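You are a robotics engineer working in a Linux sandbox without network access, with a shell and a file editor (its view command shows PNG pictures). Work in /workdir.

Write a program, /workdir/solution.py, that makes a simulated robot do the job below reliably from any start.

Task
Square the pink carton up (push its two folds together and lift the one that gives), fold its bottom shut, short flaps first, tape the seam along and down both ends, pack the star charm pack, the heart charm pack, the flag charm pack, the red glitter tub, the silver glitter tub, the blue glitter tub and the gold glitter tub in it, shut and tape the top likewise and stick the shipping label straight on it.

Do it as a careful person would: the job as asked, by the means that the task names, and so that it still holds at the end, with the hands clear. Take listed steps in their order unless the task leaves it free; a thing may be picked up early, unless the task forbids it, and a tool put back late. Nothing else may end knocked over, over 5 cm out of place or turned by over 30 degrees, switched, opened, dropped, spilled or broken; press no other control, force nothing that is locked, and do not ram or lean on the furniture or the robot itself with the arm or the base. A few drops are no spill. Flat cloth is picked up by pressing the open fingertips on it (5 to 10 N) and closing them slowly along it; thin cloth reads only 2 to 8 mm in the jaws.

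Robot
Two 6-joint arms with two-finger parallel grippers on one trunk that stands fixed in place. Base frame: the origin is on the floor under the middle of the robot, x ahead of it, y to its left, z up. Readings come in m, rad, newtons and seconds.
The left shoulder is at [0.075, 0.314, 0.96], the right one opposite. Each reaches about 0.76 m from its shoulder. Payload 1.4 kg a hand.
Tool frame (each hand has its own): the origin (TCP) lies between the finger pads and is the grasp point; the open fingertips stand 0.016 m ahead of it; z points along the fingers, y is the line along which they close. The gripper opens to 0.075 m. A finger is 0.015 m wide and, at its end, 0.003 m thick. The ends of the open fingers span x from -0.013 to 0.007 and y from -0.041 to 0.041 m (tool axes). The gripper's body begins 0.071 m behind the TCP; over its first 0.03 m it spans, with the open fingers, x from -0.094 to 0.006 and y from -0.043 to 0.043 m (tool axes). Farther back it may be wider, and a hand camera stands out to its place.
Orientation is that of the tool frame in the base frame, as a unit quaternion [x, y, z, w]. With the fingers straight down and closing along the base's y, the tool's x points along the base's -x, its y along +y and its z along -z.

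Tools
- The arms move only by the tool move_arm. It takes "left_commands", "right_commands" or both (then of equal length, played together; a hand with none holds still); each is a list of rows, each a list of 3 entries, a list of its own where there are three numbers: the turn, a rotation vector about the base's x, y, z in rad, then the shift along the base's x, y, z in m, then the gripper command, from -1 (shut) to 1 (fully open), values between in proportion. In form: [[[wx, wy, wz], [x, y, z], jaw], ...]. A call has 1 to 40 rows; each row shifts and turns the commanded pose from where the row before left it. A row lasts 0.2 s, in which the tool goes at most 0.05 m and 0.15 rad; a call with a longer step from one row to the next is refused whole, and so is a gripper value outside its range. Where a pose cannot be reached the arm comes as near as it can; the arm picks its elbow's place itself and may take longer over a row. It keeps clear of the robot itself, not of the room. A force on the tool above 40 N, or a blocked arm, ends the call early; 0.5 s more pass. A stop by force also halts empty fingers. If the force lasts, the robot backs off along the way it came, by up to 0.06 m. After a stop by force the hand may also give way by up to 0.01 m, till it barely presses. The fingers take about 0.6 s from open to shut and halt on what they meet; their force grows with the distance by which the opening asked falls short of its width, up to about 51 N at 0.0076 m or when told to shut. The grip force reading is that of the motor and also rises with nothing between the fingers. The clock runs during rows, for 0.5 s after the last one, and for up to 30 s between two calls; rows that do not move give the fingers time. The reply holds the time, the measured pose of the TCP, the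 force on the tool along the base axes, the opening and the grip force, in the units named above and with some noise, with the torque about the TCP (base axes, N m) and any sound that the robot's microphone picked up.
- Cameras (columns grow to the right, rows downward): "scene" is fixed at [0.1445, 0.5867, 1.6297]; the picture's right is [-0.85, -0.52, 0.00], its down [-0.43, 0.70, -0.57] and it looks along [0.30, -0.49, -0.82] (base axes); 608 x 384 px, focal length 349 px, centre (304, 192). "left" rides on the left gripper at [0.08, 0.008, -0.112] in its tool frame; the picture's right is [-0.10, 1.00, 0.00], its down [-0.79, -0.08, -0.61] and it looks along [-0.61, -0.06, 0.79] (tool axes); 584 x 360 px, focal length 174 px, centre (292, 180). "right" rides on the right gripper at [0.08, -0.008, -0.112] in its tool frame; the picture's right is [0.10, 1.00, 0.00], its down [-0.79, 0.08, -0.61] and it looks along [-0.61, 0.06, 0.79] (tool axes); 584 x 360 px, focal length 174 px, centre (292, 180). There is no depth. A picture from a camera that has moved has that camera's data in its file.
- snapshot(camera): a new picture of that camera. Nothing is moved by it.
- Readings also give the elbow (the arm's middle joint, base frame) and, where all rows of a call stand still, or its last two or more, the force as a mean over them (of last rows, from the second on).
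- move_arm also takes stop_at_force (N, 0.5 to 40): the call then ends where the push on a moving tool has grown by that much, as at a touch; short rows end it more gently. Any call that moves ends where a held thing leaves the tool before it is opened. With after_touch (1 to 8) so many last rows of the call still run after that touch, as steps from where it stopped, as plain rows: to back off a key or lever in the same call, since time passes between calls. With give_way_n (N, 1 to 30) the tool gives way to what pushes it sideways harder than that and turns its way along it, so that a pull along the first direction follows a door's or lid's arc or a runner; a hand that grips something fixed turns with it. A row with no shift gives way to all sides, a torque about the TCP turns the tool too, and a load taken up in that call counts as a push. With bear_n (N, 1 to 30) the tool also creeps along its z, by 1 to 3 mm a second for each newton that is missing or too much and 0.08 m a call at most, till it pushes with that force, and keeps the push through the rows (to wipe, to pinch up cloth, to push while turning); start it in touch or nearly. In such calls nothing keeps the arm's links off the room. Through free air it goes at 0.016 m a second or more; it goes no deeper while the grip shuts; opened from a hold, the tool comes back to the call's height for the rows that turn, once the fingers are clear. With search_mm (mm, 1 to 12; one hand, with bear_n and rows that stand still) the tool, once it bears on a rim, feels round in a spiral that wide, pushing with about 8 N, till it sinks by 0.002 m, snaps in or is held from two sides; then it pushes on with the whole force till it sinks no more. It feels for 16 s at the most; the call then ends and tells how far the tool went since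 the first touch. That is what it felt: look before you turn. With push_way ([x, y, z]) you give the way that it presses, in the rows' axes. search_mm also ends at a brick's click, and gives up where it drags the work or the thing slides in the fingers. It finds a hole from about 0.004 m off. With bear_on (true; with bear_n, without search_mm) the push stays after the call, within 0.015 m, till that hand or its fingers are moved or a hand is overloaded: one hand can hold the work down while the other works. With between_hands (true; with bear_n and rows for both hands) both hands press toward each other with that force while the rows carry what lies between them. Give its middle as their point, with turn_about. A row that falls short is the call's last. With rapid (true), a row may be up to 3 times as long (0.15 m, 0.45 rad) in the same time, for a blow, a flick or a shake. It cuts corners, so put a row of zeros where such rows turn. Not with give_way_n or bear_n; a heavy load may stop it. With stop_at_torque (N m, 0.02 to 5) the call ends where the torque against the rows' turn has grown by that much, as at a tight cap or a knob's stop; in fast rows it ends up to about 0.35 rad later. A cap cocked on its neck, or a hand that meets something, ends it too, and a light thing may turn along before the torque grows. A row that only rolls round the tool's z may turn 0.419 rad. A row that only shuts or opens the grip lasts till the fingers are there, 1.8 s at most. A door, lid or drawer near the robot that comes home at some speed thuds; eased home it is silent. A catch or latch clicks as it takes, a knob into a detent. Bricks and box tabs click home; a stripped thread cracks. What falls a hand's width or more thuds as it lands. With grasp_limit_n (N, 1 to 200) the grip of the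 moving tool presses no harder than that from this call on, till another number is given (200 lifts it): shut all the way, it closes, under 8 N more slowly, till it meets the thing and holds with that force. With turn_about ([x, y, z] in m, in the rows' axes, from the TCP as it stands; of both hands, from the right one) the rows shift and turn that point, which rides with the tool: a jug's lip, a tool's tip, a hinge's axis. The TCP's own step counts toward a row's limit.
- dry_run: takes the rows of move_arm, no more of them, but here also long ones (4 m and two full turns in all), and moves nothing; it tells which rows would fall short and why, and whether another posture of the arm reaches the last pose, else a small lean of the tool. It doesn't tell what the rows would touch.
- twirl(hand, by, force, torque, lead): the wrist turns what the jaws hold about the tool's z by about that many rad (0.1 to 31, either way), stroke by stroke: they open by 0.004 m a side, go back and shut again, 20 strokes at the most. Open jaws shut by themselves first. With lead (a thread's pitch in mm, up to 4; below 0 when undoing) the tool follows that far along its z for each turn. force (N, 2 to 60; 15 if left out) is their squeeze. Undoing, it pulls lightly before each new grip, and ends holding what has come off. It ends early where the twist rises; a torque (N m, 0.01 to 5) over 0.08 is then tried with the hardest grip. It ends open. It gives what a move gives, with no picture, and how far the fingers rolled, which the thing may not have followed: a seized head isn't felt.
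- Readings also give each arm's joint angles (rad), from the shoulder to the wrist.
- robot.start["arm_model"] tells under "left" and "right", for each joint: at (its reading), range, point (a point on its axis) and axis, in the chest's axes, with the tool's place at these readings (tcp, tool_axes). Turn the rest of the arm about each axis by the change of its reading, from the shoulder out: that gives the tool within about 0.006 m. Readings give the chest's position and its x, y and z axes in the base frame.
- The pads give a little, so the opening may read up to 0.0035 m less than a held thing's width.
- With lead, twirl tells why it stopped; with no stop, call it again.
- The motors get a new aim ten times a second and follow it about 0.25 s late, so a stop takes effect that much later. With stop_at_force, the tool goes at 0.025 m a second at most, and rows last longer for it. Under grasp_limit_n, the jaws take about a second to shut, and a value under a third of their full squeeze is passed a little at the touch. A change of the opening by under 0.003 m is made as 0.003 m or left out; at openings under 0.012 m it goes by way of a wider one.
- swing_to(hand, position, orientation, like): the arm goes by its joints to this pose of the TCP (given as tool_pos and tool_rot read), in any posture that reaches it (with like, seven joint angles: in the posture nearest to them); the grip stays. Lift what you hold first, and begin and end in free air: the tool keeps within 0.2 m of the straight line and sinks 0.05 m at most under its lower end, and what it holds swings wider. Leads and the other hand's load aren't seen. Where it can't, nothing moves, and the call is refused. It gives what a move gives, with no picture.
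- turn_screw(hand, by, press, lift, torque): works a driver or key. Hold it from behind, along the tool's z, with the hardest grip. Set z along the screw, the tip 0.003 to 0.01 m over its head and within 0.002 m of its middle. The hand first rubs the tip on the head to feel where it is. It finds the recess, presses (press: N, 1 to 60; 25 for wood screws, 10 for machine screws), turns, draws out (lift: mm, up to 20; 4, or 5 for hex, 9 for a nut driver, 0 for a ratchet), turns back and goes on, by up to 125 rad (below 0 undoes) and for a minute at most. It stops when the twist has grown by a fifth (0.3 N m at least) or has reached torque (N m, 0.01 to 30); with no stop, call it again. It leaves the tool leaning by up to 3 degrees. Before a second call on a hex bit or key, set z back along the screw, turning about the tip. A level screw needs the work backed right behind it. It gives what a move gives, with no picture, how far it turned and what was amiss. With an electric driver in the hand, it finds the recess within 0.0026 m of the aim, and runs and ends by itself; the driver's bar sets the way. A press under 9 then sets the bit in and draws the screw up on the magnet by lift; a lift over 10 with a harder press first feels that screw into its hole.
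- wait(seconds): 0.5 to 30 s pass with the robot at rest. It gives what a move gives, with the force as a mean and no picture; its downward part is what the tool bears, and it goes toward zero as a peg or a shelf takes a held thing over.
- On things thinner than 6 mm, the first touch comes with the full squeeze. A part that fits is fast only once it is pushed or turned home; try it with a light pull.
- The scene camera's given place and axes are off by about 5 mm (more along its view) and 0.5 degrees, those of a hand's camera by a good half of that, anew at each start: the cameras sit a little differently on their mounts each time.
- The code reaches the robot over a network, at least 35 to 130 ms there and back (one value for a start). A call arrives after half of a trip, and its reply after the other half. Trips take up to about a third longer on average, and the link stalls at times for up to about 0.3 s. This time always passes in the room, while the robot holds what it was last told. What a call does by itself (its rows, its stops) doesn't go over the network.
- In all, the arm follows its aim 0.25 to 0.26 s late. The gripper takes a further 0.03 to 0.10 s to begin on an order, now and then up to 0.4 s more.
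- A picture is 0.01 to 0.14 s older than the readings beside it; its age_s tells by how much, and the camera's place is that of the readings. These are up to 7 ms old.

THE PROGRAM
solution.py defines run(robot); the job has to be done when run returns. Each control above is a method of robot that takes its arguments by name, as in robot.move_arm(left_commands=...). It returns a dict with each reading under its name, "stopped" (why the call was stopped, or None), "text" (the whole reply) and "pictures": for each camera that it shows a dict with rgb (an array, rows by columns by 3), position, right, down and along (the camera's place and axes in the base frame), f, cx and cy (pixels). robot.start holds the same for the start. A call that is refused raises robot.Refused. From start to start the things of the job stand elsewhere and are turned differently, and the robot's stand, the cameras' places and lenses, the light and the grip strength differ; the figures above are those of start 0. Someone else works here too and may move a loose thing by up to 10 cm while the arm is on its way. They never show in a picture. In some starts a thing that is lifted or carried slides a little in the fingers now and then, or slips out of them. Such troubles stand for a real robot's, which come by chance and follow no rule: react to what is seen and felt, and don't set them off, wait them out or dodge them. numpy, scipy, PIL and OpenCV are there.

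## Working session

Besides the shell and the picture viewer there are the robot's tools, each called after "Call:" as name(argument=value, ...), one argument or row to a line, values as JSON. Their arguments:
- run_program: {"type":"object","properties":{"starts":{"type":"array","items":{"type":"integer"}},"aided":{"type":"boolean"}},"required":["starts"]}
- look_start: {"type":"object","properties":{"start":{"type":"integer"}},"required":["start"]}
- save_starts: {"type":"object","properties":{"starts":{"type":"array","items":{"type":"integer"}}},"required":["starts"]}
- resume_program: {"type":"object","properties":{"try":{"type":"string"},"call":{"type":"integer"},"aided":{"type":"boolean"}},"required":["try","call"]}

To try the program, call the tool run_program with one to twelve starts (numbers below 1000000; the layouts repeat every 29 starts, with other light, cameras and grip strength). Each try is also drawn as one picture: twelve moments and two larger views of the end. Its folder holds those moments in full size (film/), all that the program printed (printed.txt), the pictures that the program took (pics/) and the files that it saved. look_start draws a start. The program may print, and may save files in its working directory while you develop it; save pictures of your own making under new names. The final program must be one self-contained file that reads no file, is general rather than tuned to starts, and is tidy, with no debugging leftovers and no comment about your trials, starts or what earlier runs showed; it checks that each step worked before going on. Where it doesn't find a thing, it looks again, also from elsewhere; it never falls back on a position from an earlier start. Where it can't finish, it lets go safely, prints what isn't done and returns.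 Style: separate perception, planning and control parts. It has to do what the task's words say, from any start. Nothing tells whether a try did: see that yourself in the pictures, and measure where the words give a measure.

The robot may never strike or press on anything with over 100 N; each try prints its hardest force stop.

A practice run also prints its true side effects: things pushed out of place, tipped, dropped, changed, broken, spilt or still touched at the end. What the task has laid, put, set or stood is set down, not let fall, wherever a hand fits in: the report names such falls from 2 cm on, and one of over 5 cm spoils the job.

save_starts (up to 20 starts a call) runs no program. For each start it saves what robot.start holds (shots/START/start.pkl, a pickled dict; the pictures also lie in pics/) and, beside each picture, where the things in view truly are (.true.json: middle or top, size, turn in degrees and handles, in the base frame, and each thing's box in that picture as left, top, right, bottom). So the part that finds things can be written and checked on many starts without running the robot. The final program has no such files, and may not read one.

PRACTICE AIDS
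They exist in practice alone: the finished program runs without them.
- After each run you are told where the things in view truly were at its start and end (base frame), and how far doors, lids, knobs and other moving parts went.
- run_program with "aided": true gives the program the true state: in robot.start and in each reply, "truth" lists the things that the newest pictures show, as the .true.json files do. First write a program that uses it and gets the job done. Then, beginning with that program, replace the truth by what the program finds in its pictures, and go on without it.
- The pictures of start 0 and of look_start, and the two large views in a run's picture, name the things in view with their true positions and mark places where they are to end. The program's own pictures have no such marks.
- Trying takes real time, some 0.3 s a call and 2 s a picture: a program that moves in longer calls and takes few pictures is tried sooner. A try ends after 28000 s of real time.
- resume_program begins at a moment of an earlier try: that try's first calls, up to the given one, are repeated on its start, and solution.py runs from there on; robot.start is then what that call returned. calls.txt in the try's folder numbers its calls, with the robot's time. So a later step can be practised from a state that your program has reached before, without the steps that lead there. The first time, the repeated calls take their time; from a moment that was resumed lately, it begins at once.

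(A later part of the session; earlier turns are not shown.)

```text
truly, at the start (base frame, m): pink carton middle [0.494, -0.222, 0.742], turned -84.0 degrees; star charm pack middle [0.555, 0.092, 0.753], turned -170.0 degrees; pink carton inside top [0.45, -0.227, 0.818], turned -84.0 degrees; heart charm pack middle [0.447, 0.185, 0.753], turned 92.0 degrees; flag charm pack middle [0.645, 0.196, 0.753], turned -161.0 degrees; red glitter tub middle [0.563, -0.052, 0.758], turned 58.0 degrees; silver glitter tub middle [0.449, 0.033, 0.758], turned 130.0 degrees; blue glitter tub middle [0.532, 0.162, 0.758], turned -114.0 degrees; gold glitter tub middle [0.437, -0.048, 0.758], turned 106.0 degrees; shipping label middle [0.721, 0.043, 0.815], turned -101.0 degrees; pink carton left bottom flap middle [0.406, -0.197, 0.748], turned to 0.0 degrees (shut 90.0, open 0.0); pink carton front bottom flap middle [0.406, -0.232, 0.742], turned to 0.0 degrees (shut 90.0, open 0.0); pink carton left wall middle [0.49, -0.187, 0.748], turned to 2.0 degrees (shut 90.0, open 0.0); ball of twine middle [0.55, 0.3, 0.775], turned 40.0 degrees; pink carton back bottom flap middle [0.423, -0.381, 0.751], turned to 0.0 degrees (shut 90.0, open 0.0); pink carton left top flap middle [0.575, -0.178, 0.748], turned to 0.0 degrees (shut 90.0, open 0.0)
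truly, at the end (base frame, m): pink carton middle [0.54, -0.083, 0.866], turned 140.0 degrees; star charm pack middle [0.555, 0.092, 0.753], turned -170.0 degrees; pink carton inside top [0.49, -0.141, 0.911], turned 140.0 degrees; heart charm pack middle [0.447, 0.185, 0.753], turned 92.0 degrees; flag charm pack middle [0.645, 0.196, 0.753], turned -161.0 degrees; red glitter tub middle [0.633, 0.113, 0.758], turned 42.0 degrees; silver glitter tub middle [0.482, 0.081, 0.758], turned 115.0 degrees; blue glitter tub middle [0.532, 0.162, 0.758], turned -114.0 degrees; gold glitter tub middle [0.453, 0.261, 0.758], turned 61.0 degrees; shipping label middle [0.721, 0.043, 0.815], turned -101.0 degrees; pink carton back wall middle [0.44, -0.2, 0.866], turned to 90.4 degrees (shut 90.0, open 0.0); pink carton back bottom flap middle [0.465, -0.171, 0.917], turned to 90.3 degrees (shut 90.0, open 0.0); blue tape gun middle [0.521, -0.542, 0.769], turned 43.0 degrees; pink carton back top flap middle [0.441, -0.199, 0.778], turned to 1.3 degrees (shut 90.0, open 0.0); ball of twine middle [0.55, 0.3, 0.775], turned 40.0 degrees; pink carton right bottom flap middle [0.434, -0.094, 0.913], turned to 90.0 degrees (shut 90.0, open 0.0)
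truly, parts that move: pink carton left bottom flap turns from 90 (shut) to 0 (open) degrees: 0 at the start, 0 to 132.1 on the way, 90 at the end; pink carton front bottom flap turns from 90 (shut) to 0 (open) degrees: 0 at the start, -9.3 to 90.3 on the way, 90.3 at the end; pink carton left wall turns from 90 (shut) to 0 (open) degrees: 2 at the start, 2 to 135.1 on the way, 89.6 at the end; pink carton back bottom flap turns from 90 (shut) to 0 (open) degrees: 0 at the start, -38.3 to 90.3 on the way, 90.3 at the end; pink carton left top flap turns from 90 (shut) to 0 (open) degrees: 0 at the start, 0 to 0 on the way, 0 at the end; pink carton back wall turns from 90 (shut) to 0 (open) degrees: 178 at the start, 45 to 178 on the way, 90.4 at the end; pink carton back top flap turns from 90 (shut) to 0 (open) degrees: 0 at the start, -1.4 to 1.3 on the way, 1.3 at the end; pink carton front top flap turns from 90 (shut) to 0 (open) degrees: 0 at the start, 0 to 2 on the way, 0.9 at the end
Trying again to tape the bottom: the arm was stopped: right hand out of reach, approached as far as the arm can.
Trying again to tape the bottom: the tape doesn't lie along the seam and down both walls.
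Trying again to tape the bottom: the tape doesn't lie along the seam and down both walls.
Giving up: the arm was stopped: stopped in row 5 (right hand): the arm was blocked; the commanded pose is now the measured one. Not done: tape the bottom; lay the carton on its side; stand it upright; open its top wide; pack 1 of the goods; pack 2 of the goods; pack 3 of the goods; pack 4 of the goods; pack 5 of the goods; pack 6 of the goods; pack 7 of the goods; fold the top's short flaps; start the top's first long flap; fold the top's long flaps; tape the top; put the gun back; stick the label on; smooth the label down.

start 139: the program ran to its end; ended at 1210 s after 814 calls; force stops 0; side effects: none; picture: runs/072_start139/film.png
truly, at the start (base frame, m): pink carton middle [0.528, -0.268, 0.742], turned -86.0 degrees; star charm pack middle [0.479, -0.019, 0.753], turned -6.0 degrees; pink carton inside top [0.483, -0.271, 0.818], turned -86.0 degrees; heart charm pack middle [0.518, 0.147, 0.753], turned -83.0 degrees; flag charm pack middle [0.576, -0.036, 0.753], turned 52.0 degrees; red glitter tub middle [0.42, 0.046, 0.758], turned 178.0 degrees; silver glitter tub middle [0.401, 0.179, 0.758], turned 171.0 degrees; blue glitter tub middle [0.706, 0.114, 0.758], turned 48.0 degrees; gold glitter tub middle [0.592, 0.168, 0.758], turned 105.0 degrees; shipping label middle [0.681, -0.002, 0.815], turned -94.0 degrees; pink carton left bottom flap middle [0.44, -0.239, 0.748], turned to 0.0 degrees (shut 90.0, open 0.0); pink carton front bottom flap middle [0.439, -0.274, 0.742], turned to 0.0 degrees (shut 90.0, open 0.0); pink carton left wall middle [0.525, -0.233, 0.748], turned to 2.0 degrees (shut 90.0, open 0.0); ball of twine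 middle [0.5, 0.25, 0.775], turned 40.0 degrees; pink carton back bottom flap middle [0.449, -0.424, 0.751], turned to 0.0 degrees (shut 90.0, open 0.0); pink carton left top flap middle [0.61, -0.228, 0.748], turned to 0.0 degrees (shut 90.0, open 0.0)
truly, at the end (base frame, m): pink carton middle [0.555, -0.094, 0.792], turned -41.0 degrees; shipping label middle [0.525, -0.127, 0.845], turned -132.0 degrees; pink carton back wall middle [0.455, -0.211, 0.792], turned to 90.5 degrees (shut 90.0, open 0.0); pink carton back top flap middle [0.48, -0.182, 0.843], turned to 90.2 degrees (shut 90.0, open 0.0); ball of twine middle [0.5, 0.25, 0.775], turned 40.0 degrees; pink carton left top flap middle [0.449, -0.104, 0.839], turned to 89.9 degrees (shut 90.0, open 0.0); pink carton front top flap middle [0.53, -0.123, 0.843], turned to 90.2 degrees (shut 90.0, open 0.0); blue tape gun middle [0.547, -0.636, 0.769], turned 12.0 degrees; pink carton left wall middle [0.42, -0.079, 0.792], turned to 89.5 degrees (shut 90.0, open 0.0)
truly, parts that move: pink carton left bottom flap turns from 90 (shut) to 0 (open) degrees: 0 at the start, 0 to 130.6 on the way, 89.7 at the end; pink carton front bottom flap turns from 90 (shut) to 0 (open) degrees: 0 at the start, -3.8 to 90.3 on the way, 90 at the end; pink carton left wall turns from 90 (shut) to 0 (open) degrees: 2 at the start, 2 to 135.1 on the way, 89.5 at the end; pink carton back bottom flap turns from 90 (shut) to 0 (open) degrees: 0 at the start, -37.8 to 90.3 on the way, 90 at the end; pink carton left top flap turns from 90 (shut) to 0 (open) degrees: 0 at the start, -61.7 to 123.9 on the way, 89.9 at the end; pink carton back wall turns from 90 (shut) to 0 (open) degrees: 178 at the start, 45 to 178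 on the way, 90.5 at the end; pink carton back top flap turns from 90 (shut) to 0 (open) degrees: 0 at the start, -40.8 to 90.3 on the way, 90.2 at the end; pink carton front top flap turns from 90 (shut) to 0 (open) degrees: 0 at the start, 0 to 90.3 on the way, 90.2 at the end

start 142: the program ran to its end; ended at 1002 s after 696 calls; force stops 0; side effects: none; picture: runs/072_start142/film.png
truly, at the start (base frame, m): pink carton middle [0.422, -0.236, 0.742], turned -95.0 degrees; star charm pack middle [0.538, 0.072, 0.753], turned 72.0 degrees; pink carton inside top [0.378, -0.233, 0.818], turned -95.0 degrees; heart charm pack middle [0.342, 0.181, 0.753], turned 33.0 degrees; flag charm pack middle [0.498, -0.05, 0.753], turned -58.0 degrees; red glitter tub middle [0.387, -0.07, 0.758], turned -65.0 degrees; silver glitter tub middle [0.427, 0.143, 0.758], turned 117.0 degrees; blue glitter tub middle [0.426, 0.064, 0.758], turned -142.0 degrees; gold glitter tub middle [0.338, 0.041, 0.758], turned -59.0 degrees; shipping label middle [0.64, 0.049, 0.815], turned -95.0 degrees; pink carton left bottom flap middle [0.34, -0.194, 0.748], turned to 0.0 degrees (shut 90.0, open 0.0); ball of twine middle [0.45, 0.25, 0.775], turned 40.0 degrees; pink carton front bottom flap middle [0.334, -0.229, 0.742], turned to 0.0 degrees (shut 90.0, open 0.0); pink carton left wall middle [0.425, -0.201, 0.748], turned to 2.0 degrees (shut 90.0, open 0.0); pink carton back bottom flap middle [0.321, -0.378, 0.751], turned to 0.0 degrees (shut 90.0, open 0.0); pink carton left top flap middle [0.51, -0.208, 0.748], turned to 0.0 degrees (shut 90.0, open 0.0)
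truly, at the end (base frame, m): pink carton middle [0.502, -0.086, 0.792], turned -41.0 degrees; shipping label middle [0.64, 0.049, 0.815], turned -95.0 degrees; pink carton back top flap middle [0.419, -0.183, 0.872], turned to 41.9 degrees (shut 90.0, open 0.0); pink carton back wall middle [0.402, -0.202, 0.793], turned to 90.3 degrees (shut 90.0, open 0.0); ball of twine middle [0.45, 0.25, 0.775], turned 40.0 degrees; pink carton right top flap middle [0.508, -0.192, 0.841], turned to 86.7 degrees (shut 90.0, open 0.0); blue tape gun middle [0.55, -0.285, 0.769], turned -120.0 degrees; pink carton right wall middle [0.537, -0.217, 0.793], turned to 89.7 degrees (shut 90.0, open 0.0); pink carton left top flap middle [0.397, -0.095, 0.841], turned to 87.1 degrees (shut 90.0, open 0.0); pink carton front top flap middle [0.483, -0.108, 0.868], turned to 50.1 degrees (shut 90.0, open 0.0); pink carton right bottom flap middle [0.508, -0.192, 0.746], turned to 89.7 degrees (shut 90.0, open 0.0); pink carton left wall middle [0.368, -0.071, 0.793], turned to 89.7 degrees (shut 90.0, open 0.0); carton leaflet middle [0.718, -0.323, 0.887], turned -91.0 degrees
truly, parts that move: pink carton left bottom flap turns from 90 (shut) to 0 (open) degrees: 0 at the start, 0 to 129.2 on the way, 89.7 at the end; pink carton front bottom flap turns from 90 (shut) to 0 (open) degrees: 0 at the start, -3.9 to 90.3 on the way, 89.9 at the end; pink carton left wall turns from 90 (shut) to 0 (open) degrees: 2 at the start, 2 to 135.1 on the way, 89.7 at the end; pink carton back bottom flap turns from 90 (shut) to 0 (open) degrees: 0 at the start, -38.7 to 90.3 on the way, 89.9 at the end; pink carton left top flap turns from 90 (shut) to 0 (open) degrees: 0 at the start, -48.3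 to 121.3 on the way, 87.1 at the end; pink carton right bottom flap turns from 90 (shut) to 0 (open) degrees: -0 at the start, -0 to 134.4 on the way, 89.7 at the end; pink carton back wall turns from 90 (shut) to 0 (open) degrees: 178 at the start, 45 to 178 on the way, 90.3 at the end; pink carton right wall turns from 90 (shut) to 0 (open) degrees: 2 at the start, 2 to 135.1 on the way, 89.7 at the end
Trying again to pack 1 of the goods: the right hand missed the star charm pack.
Trying again to tape the top: the arm was stopped: stopped in row 29 (right hand): the held thing left the tool; the commanded pose is now the measured one.
Trying again to tape the top: the tape gun can't be got at.
Trying again to tape the top: the tape gun can't be got at.
Giving up: the tape gun can't be got at. Not done: tape the top; put the gun back; stick the label on; smooth the label down.
```

```bash
cd /workdir; ls; wc -l prog/*; ls runs | tail -30
```

```text
__pycache__
build.py
calib.pkl
calib.py
calib2.py
calib3.py
cks.py
corr.pkl
dev.py
dry.py
dry_more.py
e1.py
e2.py
e3.py
e4.py
e5.py
e70.py
e71.py
e72.py
e73.py
e74.py
ed.py
edges.pkl
evh.py
evp.py
evt.py
fa.py
fa2.py
fa3.py
fake.py
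fake2.py
fin.py
fk.py
gd.py
gh.py
gi.py
gt.py
gv.py
lay.py
mont.py
pics
plan_view.py
poses.pkl
pp.sh
pr.sh
probe_gun.py
prog
prog_b1
prog_b2
prog_b3
prog_b4
prog_b5
prog_b6
prog_b7
prog_b8
pv.py
rect.py
replay.py
rs.py
rs2.py
runs
rw.py
seg.sh
sh.py
shots
show.py
sol_b6.py
sol_b8.py
solution.py
src
start0
stray.py
stub.py
t1.py
t10.py
t11.py
t12.py
t13.py
t14.py
t15.py
t16.py
t17.py
t18.py
t19.py
t2.py
t20.py
t21.py
t22.py
t23.py
t24.py
t25.py
t26.py
t27.py
t28.py
t29.py
t2b.py
t3.py
t30.py
t31.py
t32.py
t33.py
t34.py
t35.py
t36.py
t37.py
t38.py
t39.py
t4.py
t40.py
t41.py
t42.py
t43.py
t44.py
t45.py
t46.py
t47.py
t48.py
t5.py
t50.py
t51.py
t52.py
t5b.py
t6.py
t60.py
t61.py
t62.py
t63.py
t64.py
t65.py
t66.py
t67.py
t68.py
t69.py
t7.py
t70.py
t71.py
t8.py
t9.py
tl.sh
top.py
tp.py
tr.sh
tv.py
tw.sh
up.py
v
v2.py
vk.py
vv.py
vw.py
worlds.pkl
worlds_old.pkl
worlds_pre.pkl
      0 prog/__pycache__
    240 prog/a_geometry.py
    244 prog/b_things.py
    284 prog/c_sight.py
    287 prog/d_finders.py
     47 prog/e_routes.py
    738 prog/f_poses.py
    226 prog/g_rig.py
    197 prog/h_eyes.py
    351 prog/i_carry.py
    222 prog/j_folds.py
     76 prog/k_turn.py
    151 prog/l_tape.py
     70 prog/m_pack.py
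     76 prog/n_label.py
    115 prog/z_job.py
   3324 total
065_start85
065_start86
067_start61
068_start61
069_start77
070_start77
071_start101
071_start103
071_start106
071_start107
071_start112
071_start114
071_start87
071_start89
071_start90
071_start91
071_start95
071_start97
072_start117
072_start121
072_start122
072_start125
072_start127
072_start128
072_start129
072_start131
072_start133
072_start137
072_start139
072_start142wc: prog/__pycache__: Is a directory
```

```bash
cd /workdir; cat prog/l_tape.py
```

```text
from k_turn import *

# ---------------------------------------------------------------------------------------------------------------------
# Control: taping
# ---------------------------------------------------------------------------------------------------------------------


class Taper(Worker):
    """Tapes the seam of the end that is up: the right hand rolls the gun, the left one holds the carton.

    The tape is heard to rip as it unrolls, and to snap where a strip ends. `whole` is set once one is laid in a piece.
    """

    FORCE, FIRM, EASED = 5.5, 7.5, 4.8

    def __init__(self, rig, eyes, gunner, folder, turner):
        super().__init__(rig, eyes)
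        self.gunner, self.folder, self.turner = gunner, folder, turner
        self.seam, self.stops, self.whole = None, 0, False

    def tool(self, station, out=0.0):
        return self.seam.gun(station, out) @ self.gunner.held

    def gun(self):
        return self.rig.pose("right") @ inv(self.gunner.held)

    def go_on(self, motion):
        """Repeats a motion that is stopped, a few times in all, as the tape ties the gun to the carton till it is cut."""
        while True:
            try:
                return motion()
            except Trouble:
                self.stops += 1
                if self.stops > 3 or not self.gunner.holds():
                    raise

    def glide(self, station, out):
        self.go_on(lambda: self.rig.track({"right": self.tool(station, out)}, speed=0.05))

    def press(self, station, force, out=0.0):
        self.go_on(lambda: self.rig.move({"right": (self.tool(station, out), -force * self.seam.normal(station))}, speed=0.05))

    def roll(self, stations, force=FORCE, gain=0.0):
        """Leads the roller through stations with an even force. It can be steered only where it rolls along the top."""
        for station in stations:
            self.press(station, force)
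            self.seam.feel(station, self.gun())
            self.rig.hands["right"].aim = self.tool(station)
            self.rig.correct("right", gain=gain)

    def prepare(self):
        """Takes the gun to the far end of the carton, and shuts the flaps."""
        scene, gunner = self.scene, self.gunner
        if not scene.on_bench() or not Seam(scene.carton).within_reach():
            self.turner.swivel(SLANT - 2)
        self.go({"left": vantage("left", scene.carton, scene.solids())})
        gunner.take_for_taping(scene.working_room())
        self.go({"right": Seam(scene.carton).gun(Seam.READY) @ gunner.held})
        gunner.gauge()
        self.eyes.carton(scene.carton, ["left"], lean=2)
        self.folder.hold_shut()
        self.seam, self.stops = Seam(scene.carton), 0

    def start(self):
        """Presses the tape's end on the far wall and rolls up it, harder each time till the tape has taken."""
        rig = self.rig
        rig.track({"right": [self.tool(Seam.READY), self.tool(Seam.START, 0.015)]}, speed=0.1)
        rig.move({"left": -14 * Z})
        for force in (self.FORCE, 7, 8.5):
            self.glide(Seam.START, 0.006)
            self.roll([Seam.START] * 2, force)
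            self.roll(Seam.RISE[:1], force)
            rig.heard = ""
            self.roll(Seam.RISE[1:], force)
            if "rip" in rig.heard and "snap" not in rig.heard:
                return
            self.glide(Seam.RISE[-1], 0.012)
        raise Trouble("the tape doesn't take")

    def mount_edge(self):
        """Rolls over the far edge. The tape's pull may lift that edge till the roller hooks on it; it is then led higher."""
        for station in Seam.CREST:
            self.press(station, (self.FORCE + self.FIRM) / 2)
        for out in (0.002, 0.008, 0.014, 0.02):
            self.press(Seam.ONSET[0], self.FIRM)
            if self.seam.behind(Seam.ONSET[0], self.gun()) < 0.021:
                return
            self.press(Seam.HOP, 0.25 * self.FORCE, out)
        raise Trouble("the roller doesn't get onto the top")

    def steady(self):
        """Takes the left fingers off the flaps, which the tape now holds, and bears down beside the tape's way."""
        rig, carton = self.rig, self.scene.carton
        rig.relax("left")
        first, *rest = crossing(carton)
        rig.move({"left": [first, SHUT, *rest]}, speed=0.12)
        rig.correct("left")
        rig.move({"left": [steadying(carton, 0.002), (steadying(carton), -18 * Z)]}, speed=0.05)
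        rig.correct("left", gain=0.5)

    def round_edge(self):
        """Draws the roller clear of the near edge, off which the soft wrist would snap, and presses it on just below."""
        def below(margin):
            return self.seam.miss(Seam.UNDER, self.gun())[2] < margin

        self.press(Seam.BRINK, 0.25 * self.FORCE)
        for out in (0.01, 0.016, 0.022):
            self.glide(Seam.BEYOND, out)
            self.glide(Seam.UNDER, out)
            if below(0.007):
                self.glide(Seam.UNDER, 0.004)
                self.roll([Seam.UNDER], self.EASED)
                if below(0.009):
                    return
            self.rig.relax("right")
        raise Trouble("the roller doesn't get round the edge")

    def lay_strip(self):
        self.prepare()
        rig = self.rig
        self.start()
        self.mount_edge()
        self.roll(Seam.ONSET, self.FIRM, gain=0.5)
        expect(self.seam.behind(Seam.ONSET[-1], self.gun()) < 0.025, "the roller is stuck")
        self.go_on(self.steady)
        self.roll(Seam.RUN[:-1], self.FIRM, gain=0.5)
        self.roll(Seam.RUN[-1:], gain=0.5)
        self.round_edge()
        self.roll(Seam.FALL[:1], self.EASED)
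        torn, rig.heard = "snap" in rig.heard, ""
        for last in Seam.FALL[1:] + Seam.CUT:
            self.roll([last], self.EASED)
            if "snap" in rig.heard:
                break
        rig.relax()
        rig.move({"right": self.tool(last, 0.02)}, speed=0.06)
        above = shifted(self.tool(last, 0.03), 0.09 * Z)
        rig.move({"left": steadying(self.scene.carton, 0.05), "right": [above, shifted(above, vec(0, -0.13, 0.02))]}, speed=0.15)
        expect("snap" in rig.heard, "the tape was not cut")
        expect(not torn, "the tape tore on the way")
        self.whole = True

    def tape(self):
        if not self.whole:
            self.lay_strip()
            self.gunner.put(self.gunner.berth)
        self.rig.travel({"right": past_far_end(self.scene.carton, self.scene.solids())}, self.scene.solids())
        far = self.eyes.view("right")
        carton = self.eyes.carton(self.scene.carton, lean=2)
        self.whole = False
        expect(min(tape_cover([far, *self.eyes.latest], carton)) > 0.55, "the tape doesn't lie along the seam and down both walls")
```

```bash
cd /workdir; cat prog/z_job.py; cat prog/i_carry.py
```

```text
from n_label import *

# ---------------------------------------------------------------------------------------------------------------------
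# The job
# ---------------------------------------------------------------------------------------------------------------------


class Job:
    ATTEMPTS = 4

    def __init__(self, robot):
        optics = Optics(robot.start["pictures"], {hand: read_pose(robot.start, hand) for hand in HANDS})
        self.rig = Rig(robot, optics.biases)
        self.eyes = Eyes(self.rig, optics)
        self.porter, self.gunner, self.folder, self.turner, self.labeller = (
            skill(self.rig, self.eyes) for skill in (Porter, Gunner, Folder, Turner, Labeller))
        self.taper = Taper(self.rig, self.eyes, self.gunner, self.folder, self.turner)
        self.packer = Packer(self.rig, self.eyes, self.porter)
        self.troubles = Trouble, robot.Refused, ValueError, LookupError

    def steps(self):
        return [("find the things", self.eyes.survey),
                ("lay the gun aside", self.gun_aside),
                ("make room", self.make_room),
                ("square the carton up", self.with_room(self.folder.square)),
                ("stand it bottom up", self.with_room(self.folder.stand)),
                ("fold the bottom's short flaps", self.folder.fold_short_flaps),
                ("start the bottom's first long flap", self.with_room(self.folder.start_long_flap)),
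                ("fold the bottom's long flaps", self.folder.fold_long_flaps),
                ("tape the bottom", self.taper.tape),
                ("lay the carton on its side", self.with_room(self.turner.lay_down)),
                ("stand it upright", self.with_room(self.folder.stand)),
                ("open its top wide", self.packer.flare),
                *((f"pack {count} of the goods", partial(self.packer.pack, count)) for count in range(1, len(GOODS) + 1)),
                ("fold the top's short flaps", self.folder.fold_short_flaps),
                ("start the top's first long flap", self.folder.start_long_flap),
                ("fold the top's long flaps", self.folder.fold_long_flaps),
                ("tape the top", self.taper.tape),
                ("put the gun back", self.gunner.put_back),
                ("stick the label on", self.labeller.stick),
                ("smooth the label down", self.labeller.smooth)]

    def keep_out(self):
        scene = self.eyes.scene
        if scene.carton.lean < 80:
            return scene.working_room()
        flat = squaring_place(scene)
        return scene.working_room() + Folds(flat).room() + ([flat.solid()] if apart(flat, scene.carton) else [])

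    def with_room(self, step):
        """A step that moves the carton about, done once whatever has got into its way is cleared off."""
        def cleared():
            self.gunner.make_room(self.keep_out(), slack=0.015)
            self.porter.clear(self.keep_out())
            step()

        return cleared

    def gun_aside(self):
        self.gunner.make_room(self.keep_out())

    def make_room(self):
        self.porter.make_room(self.keep_out())

    def let_go(self):
        """Draws the hands back from their work and puts down what they hold; returns the hands that are free."""
        porter, gunner = self.porter, self.gunner
        porter.back_off(porter.take_stock() + gunner.take_stock() + self.labeller.take_stock())
        if porter.burden:
            porter.set_down(*porter.burden)
        if gunner.held is not None:
            gunner.put(gunner.berth)
        return [hand for hand in HANDS if hand not in self.labeller.take_stock()]

    def recover(self):
        """After a step has gone wrong, frees the hands and sees how things stand."""
        hands = self.let_go()
        if self.eyes.scene is not None:
            self.eyes.carton_anew(hands)
            self.gunner.retrieve(self.keep_out())

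    def persist(self, words, step):
        for attempt in range(1, self.ATTEMPTS + 1):
            try:
                if attempt > 1:
                    self.recover()
                return step()
            except self.troubles as trouble:
                if attempt == self.ATTEMPTS:
                    raise
                print(f"Trying again to {words}: {trouble}.")

    def withdraw(self, unfinished):
        for _ in range(self.ATTEMPTS):
            try:
                if unfinished:
                    self.let_go()
                return self.rig.travel(REST, UNSURVEYED if self.eyes.scene is None else self.eyes.scene.solids())
            except self.troubles as trouble:
                print(f"While withdrawing: {trouble}.")

    def run(self):
        steps = self.steps()
        while steps:
            try:
                self.persist(*steps[0])
            except self.troubles as trouble:
                print(f"Giving up: {trouble}. Not done: {'; '.join(words for words, _ in steps)}.")
                break
            steps.pop(0)
        self.withdraw(unfinished=bool(steps))


def run(robot):
    Job(robot).run()
from h_eyes import *

# ---------------------------------------------------------------------------------------------------------------------
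# Control: taking things up and setting them down
# ---------------------------------------------------------------------------------------------------------------------


class Worker:
    """What all the skills share: the arms, the cameras and what is known of the table."""

    def __init__(self, rig, eyes):
        self.rig, self.eyes = rig, eyes

    @property
    def scene(self):
        return self.eyes.scene

    def go(self, goals, jaw=None):
        self.rig.travel(goals, self.scene.solids(), jaw)
        self.rig.correct(*goals)

    def descend(self, hand, T):
        """Lowers a hand to a pose, or till it is felt to bear on something; returns how far above the pose it has stayed."""
        rig = self.rig
        rig.track({hand: blend(T, hover(T), 0.35)}, speed=0.15)
        free = rig.support(hand)
        rig.move({hand: shifted(T, 0.005 * Z)}, speed=0.06)
        if rig.support(hand) > free + 12:
            return rig.pose(hand)[2, 3] - T[2, 3]
        rig.correct(hand)
        rig.move({hand: T}, speed=0.04)
        return 0.0

    def settle(self, hand, poses):
        """Lowers a hand through poses, but no farther once its load, which may have slid in the fingers, bears on something."""
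        for T in poses:
            self.rig.move({hand: T}, speed=0.05)
            if self.rig.support(hand) > 8:
                return self.rig.pose(hand)
            self.rig.correct(hand)
        return None

    def grip(self, hand, jaw, low, high, what):
        self.rig.move({hand: jaw}, hold=3)
        expect(low < self.rig.opening(hand) < high, f"the {hand} hand missed {what}")

    def let_go(self, hand, jaw, away):
        self.rig.hands[hand].carry()
        self.rig.relax(hand)
        self.rig.move({hand: jaw}, hold=2)
        self.rig.move({hand: away}, speed=0.15)

    def back_off(self, keep):
        """Draws both hands back from their work; fingers that grip something open first, but for those that are to keep it."""
        rig = self.rig
        rig.slacken()
        for hand in HANDS:
            if hand not in keep and rig.grips(hand):
                rig.move({hand: jaw_for(rig.opening(hand) + 0.02)}, hold=2)
        top = TABLE + 0.1 if self.scene is None else self.scene.carton.solid().corners()[:, 2].max() + 0.04
        for hands in (HANDS, HANDS[:1], HANDS[1:]):
            with suppress(Trouble):
                rig.move({hand: retreat(hand, rig.aim(hand), top) for hand in hands}, speed=0.08)
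                if hands == HANDS:
                    return


class Porter(Worker):
    """Carries the goods about. `burden` is the hand, the thing as it stood and the grasp, while one is held."""

    burden = None

    def take(self, hand, kind, choose):
        """Lifts a thing in the grasp that choose(thing) gives; returns the thing as it stood, and the grasp.

        One that isn't made out in the hand's shadow is taken where a second look from farther off confirms it.
        """
        confirmed = None
        for _ in range(4):
            thing = self.scene.goods[kind]
            T, value = choose(thing)
            expect(value > BRUSHING, f"the {kind.name} can't be reached")
            self.go({hand: hover(T)}, jaw_for(opening_for(thing)))
            seen = self.eyes.thing(hand, thing) or confirmed
            if seen is None:
                self.eyes.goods([kind])
                expect(kind in self.scene.goods, f"the {kind.name} is no longer on the table")
                confirmed = self.scene.goods[kind] if np.linalg.norm(self.scene.goods[kind].place - thing.place) < 0.012 else None
                continue
            self.scene.goods[kind] = seen
            if np.linalg.norm(seen.place - thing.place) < 0.015 and abs(seen.yaw - thing.yaw) < 12:
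                break
        else:
            raise Trouble(f"the {kind.name} is not where it was seen")
        T = upright(seen.place, seen.yaw) @ inv(upright(thing.place, thing.yaw)) @ T
        if self.descend(hand, T) > 0.006:
            self.scene.clutter += fingertips(T, opening_for(seen))
            raise Trouble(f"something is in the way of the fingers at the {kind.name}")
        del self.scene.goods[kind]
        for width in seen.widths():
            self.rig.move({hand: jaw_for(width - 0.0055)}, hold=3)
            if self.rig.grips(hand):
                break
        expect(self.rig.grips(hand) and self.rig.opening(hand) < width + 0.006, f"the {hand} hand missed the {kind.name}")
        self.rig.hands[hand].carry([(0, 0, 0.002, 1.3 * kind.half)], 0.3)
        self.burden = hand, seen, T
        self.rig.move({hand: blend(T, hover(T), 0.7)}, speed=0.15)
        return seen, T

    def unload(self):
        """Makes sure that the thing is still in the fingers as these are about to let it go."""
        hand, thing, _ = self.burden
        expect(self.rig.grips(hand), f"the {thing.kind.name} has slipped out")
        self.rig.hands[hand].carry()
        self.burden = None

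    def set_down(self, hand, thing, T):
        self.go({hand: blend(T, hover(T), 0.7)})
        expect(self.descend(hand, T) < 0.02, f"something is in the way of the {thing.kind.name}")
        self.unload()
        self.scene.goods[thing.kind] = thing
        self.let_go(hand, jaw_for(opening_for(thing)), hover(T))
        seen = self.eyes.thing(hand, thing)
        if seen is None:
            self.eyes.goods([thing.kind])
        else:
            self.scene.goods[thing.kind] = seen

    def take_stock(self):
        """The hands that still hold a thing. One that has slipped out over the open carton has dropped into it."""
        if self.burden and not self.rig.grips(self.burden[0]):
            (hand, thing, _), carton = self.burden, self.scene.carton
            self.rig.hands[hand].carry()
            self.burden = None
            if carton.floored and (abs(apply(inv(carton.frame()), self.rig.pose(hand)[:3, 3])[:2]) < vec(LONG, SHORT) / 2).all():
                self.scene.packed += (thing.kind,)
        return [self.burden[0]] if self.burden else []

    def reach_for(self, kind, keep_out, nested):
        """The hand that can take a thing, once any other goods that hinder it are out of the way; else None."""
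        scene, thing = self.scene, self.scene.goods[kind]
        for without in ([kind], GOODS)[:2 - nested]:
            options = {hand: best_grasp(hand, thing, scene.solids("table", *without)) for hand in HANDS}
            hand = "left" if options["left"][1] > 0.35 else max(HANDS, key=lambda name: options[name][1])
            if options[hand][1] > (BRUSHING if without is GOODS else 0):
                break
        else:
            return None
        if without is GOODS:
            needed = swept(hand, [options[hand][0]], opening_for(thing))
            for other in list(scene.goods.values()):
                if other.kind != kind and clearance(footprint(other), needed) < 0:
                    self.shift(other.kind, other.place, keep_out + needed, nested=True)
        return hand if best_grasp(hand, thing, scene.solids("table", kind))[1] > BRUSHING else None

    def shift(self, kind, wanted, keep_out, fits=lambda thing: 1.0, nested=False):
        """Sets a thing down on the table as near as can be to the place wanted; tells whether any place fitted."""
        scene, hand = self.scene, self.reach_for(kind, keep_out, nested)
        thing, solids = scene.goods[kind], scene.solids("table", kind)
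        places = free_places(thing, scene, wanted, keep_out)
        if hand is None or best_release(hand, thing, best_grasp(hand, thing, solids)[0], places, solids, fits)[0] is None:
            return False
        self.go({OTHER[hand]: REST[OTHER[hand]]})
        thing, T = self.take(hand, kind, lambda thing: best_grasp(hand, thing, scene.solids("table", kind)))
        there, release = best_release(hand, thing, T, places, solids, fits)
        self.set_down(hand, *((thing, T) if there is None else (there, release)))
        return True

    def put_by(self, kind, keep_out):
        """Sets a thing down behind the handover, where it is easily got at later."""
        return self.shift(kind, self.scene.handover() + [0.13, 0.05], keep_out, partial(access, scene=self.scene))

    def clear(self, keep_out, *but):
        """Moves the goods out of the given solids, the leftmost first, as far as that can be done."""
        for _ in range(2 * len(GOODS)):
            inside = [thing for thing in self.scene.goods.values() if thing.kind not in but and clearance(footprint(thing), keep_out) < 0]
            if not any(self.put_by(thing.kind, keep_out) for thing in sorted(inside, key=lambda thing: -thing.place[1])):
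                break

    def hand_over(self, kind, keep_out, fits):
        """Clears the handover and sets a thing down there, in two goes if one grasp won't do."""
        spot = self.scene.handover()
        self.clear(keep_out + [Solid(upright(spot, 0), (-0.1, -0.08, 0), (0.065, 0.07, 0.1))], kind)
        if not self.shift(kind, spot, keep_out, fits) and self.shift(kind, spot, keep_out):
            self.shift(kind, spot, keep_out, fits)

    def make_room(self, keep_out):
        """Moves the goods out of the way, and also those that the standing carton would cut off."""
        scene = self.scene
        for kind, thing in list(scene.goods.items()):
            if all(best_grasp(hand, thing, STAND + scene.clutter)[1] < BRUSHING for hand in HANDS):
                scene.decoys += (scene.goods.pop(kind),)
        if scene.missing():
            self.eyes.goods(scene.missing())
        self.clear(keep_out)
        for kind in GOODS:
            thing = scene.goods[kind]
            if (access(thing, scene) < 0.26 or clearance(footprint(thing), keep_out) < 0) and not self.put_by(kind, keep_out):
                self.hand_over(kind, keep_out, partial(access, scene=scene))
        expect(min(clearance(footprint(thing), keep_out) for thing in scene.goods.values()) > -0.015, "the goods stay in the way")


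class Gunner(Worker):
    """Handles the tape gun with the right hand.

    `held` is the tool's pose in the gun's frame; `berth` is where the gun is kept between its uses.
    """

    held = berth = None

    @staticmethod
    def lies_at(G, place, distance, angle):
        return np.less(gap(G, place), (distance, np.radians(angle))).all()

    def take(self, grip):
        scene = self.scene
        width = Gun.WIDTH if abs(grip[1, 1]) > 0.5 else Gun.THICKNESS
        for _ in range(4):
            before = scene.gun
            self.go({"right": hover(before @ grip)}, jaw_for(width + 0.037))
            self.eyes.gun(before)
            if self.lies_at(scene.gun, before, 0.015, 15):
                break
        else:
            raise Trouble("the tape gun is not where it was seen")
        seen = scene.gun
        if gap(self.rig.aim("right"), hover(seen @ grip))[0] > 0.03:
            self.go({"right": hover(seen @ grip)}, jaw_for(width + 0.037))
        expect(self.descend("right", seen @ grip) < 0.009, "something is in the way of the fingers at the tape gun")
        self.grip("right", SHUT, width - 0.006, width + 0.005, "the tape gun")
        self.hold(grip @ frame((inv(seen @ grip) @ self.rig.pose("right"))[:3, 3] * [1, 0, 1]))
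        scene.gun, scene.home = None, seen if self.berth is None else scene.home
        if self.berth is None or not self.lies_at(seen, self.berth, 0.03, 20):
            self.berth = seen
        self.rig.move({"right": shifted(seen @ grip, 0.04 * Z)}, speed=0.1)

    def hold(self, held, share=1.0):
        self.held = held
        self.rig.hands["right"].carry(Gun.spheres(inv(held)), share * Gun.WEIGHT, *apply(inv(held), [Gun.BALANCE, Gun.ROLLER]))

    def take_for_taping(self, keep_out):
        """Takes the gun up the other way round, after turning it on the table if it doesn't lie handily for that."""
        if gun_merit(self.scene.gun, TAPING, self.scene) < 0.3:
            berth = gun_berth(self.scene, keep_out, taping=True)
            expect(berth is not None, "there is no room to turn the tape gun")
            self.carry_to(berth)
        self.take(gun_grip(TAPING))

    def holds(self):
        return self.rig.opening("right") > Gun.WIDTH - 0.006

    def take_stock(self):
        """The hands that still hold the gun."""
        if self.held is not None and not self.holds():
            self.rig.hands["right"].carry()
            self.held = None
        return [] if self.held is None else ["right"]

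    def gauge(self):
        """Sees with the hand's own camera just how the gun sits in the fingers."""
        expect(self.holds(), "the tape gun has slipped out")
        view = self.eyes.view("right")
        T = view.pose @ inv(self.rig.hands["right"].bias.mount)
        G = gun_in_hand(view, T @ inv(self.held))
        expect(G is not None, "the tape gun has turned in the fingers")
        self.hold(inv(G) @ T)

    def lower(self, G):
        """Lets the table take over the gun's weight; returns the hand's pose."""
        T = G @ self.held
        above = first_in_reach("right", shifted(T, 0.04 * Z), shifted(backed(T, 0.02), 0.015 * Z))
        self.go({"right": above})
        if (early := self.settle("right", [blend(T, above, 0.55), shifted(T, 0.011 * Z)])) is not None:
            T = early
        self.hold(self.held, 0.4)
        self.rig.move({"right": T}, speed=0.03, hold=1)
        self.hold(self.held, 0.0)
        self.rig.relax("right")
        self.rig.move({"right": T})
        self.held, self.scene.gun, self.berth = None, G, G
        return T

    def put(self, G):
        T = self.lower(G)
        self.let_go("right", jaw_for(0.06), first_in_reach("right", hover(T), shifted(backed(T, 0.045), 0.02 * Z), backed(T, 0.05)))
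        self.eyes.gun(G)

    def carry_to(self, goal):
        """Lays the gun in a pose, changing the grip on the way if need be."""
        for _ in range(6):
            if best_way(self.scene.gun, self.scene)[1] < BRUSHING:
                self.swing()
                continue
            G = stopover(goal, self.scene)
            expect(G is not None, "there is no room to turn the tape gun")
            self.take(gun_grip(best_way(G, self.scene)[0]))
            self.put(G)
            if G is goal:
                return
        raise Trouble("the tape gun can't be brought to its place")

    def put_back(self):
        for _ in range(3):
            if self.lies_at(self.scene.gun, self.scene.home, 0.02, 12):
                return
            self.carry_to(self.scene.home)
        raise Trouble("the tape gun is not back in its place")

    def lay_aside(self, keep_out):
        """Lays the gun out of the way; if it can be done, so that it is ready for taping."""
        berth = gun_berth(self.scene, keep_out, taping=True)
        berth = gun_berth(self.scene, keep_out, taping=False) if berth is None else berth
        expect(berth is not None, "there is no room for the tape gun")
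        self.carry_to(berth)

    def make_room(self, keep_out, slack=0.0):
        if clearance(Gun.spheres(self.scene.gun), keep_out) < -slack:
            self.lay_aside(keep_out)

    def swing(self):
        """Draws the handle of a gun that can't be taken as it lies round toward the robot."""
        arc, value = swinging(self.scene)
        expect(value > BRUSHING, "the tape gun can't be got at")
        self.go({"right": hover(arc[0])}, SHUT)
        self.descend("right", arc[0])
        for T in arc[1:]:
            self.rig.track({"right": T}, speed=0.08)
        self.let_go("right", SHUT, [blend(*arc[-2:], 0.6), hover(blend(*arc[-2:], 0.6))])
        self.scene.gun = self.eyes.lost_gun()

    def tip(self, plan):
        self.take(plan.grip)
        self.lower(plan.rest @ plan.lean)
        self.let_go("right", jaw_for(Tipping.OPENING), plan.release(plan.rest)[1:])
        self.scene.gun = self.eyes.lost_gun()

    def retrieve(self, keep_out):
        """If the gun has fallen, finds it, gets it to lie right and lays it out of the way."""
        scene = self.scene
        if scene.gun is not None and Gun.attitude(scene.gun) == 0:
            return
        scene.gun = self.eyes.lost_gun()
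        for _ in range(8):
            if Gun.attitude(scene.gun) == 0:
                return self.lay_aside(keep_out)
            plan = Tipping(scene)
            if plan.rest is None:
                self.swing()
            else:
                self.tip(plan)
        raise Trouble("the tape gun doesn't come to lie right")
```

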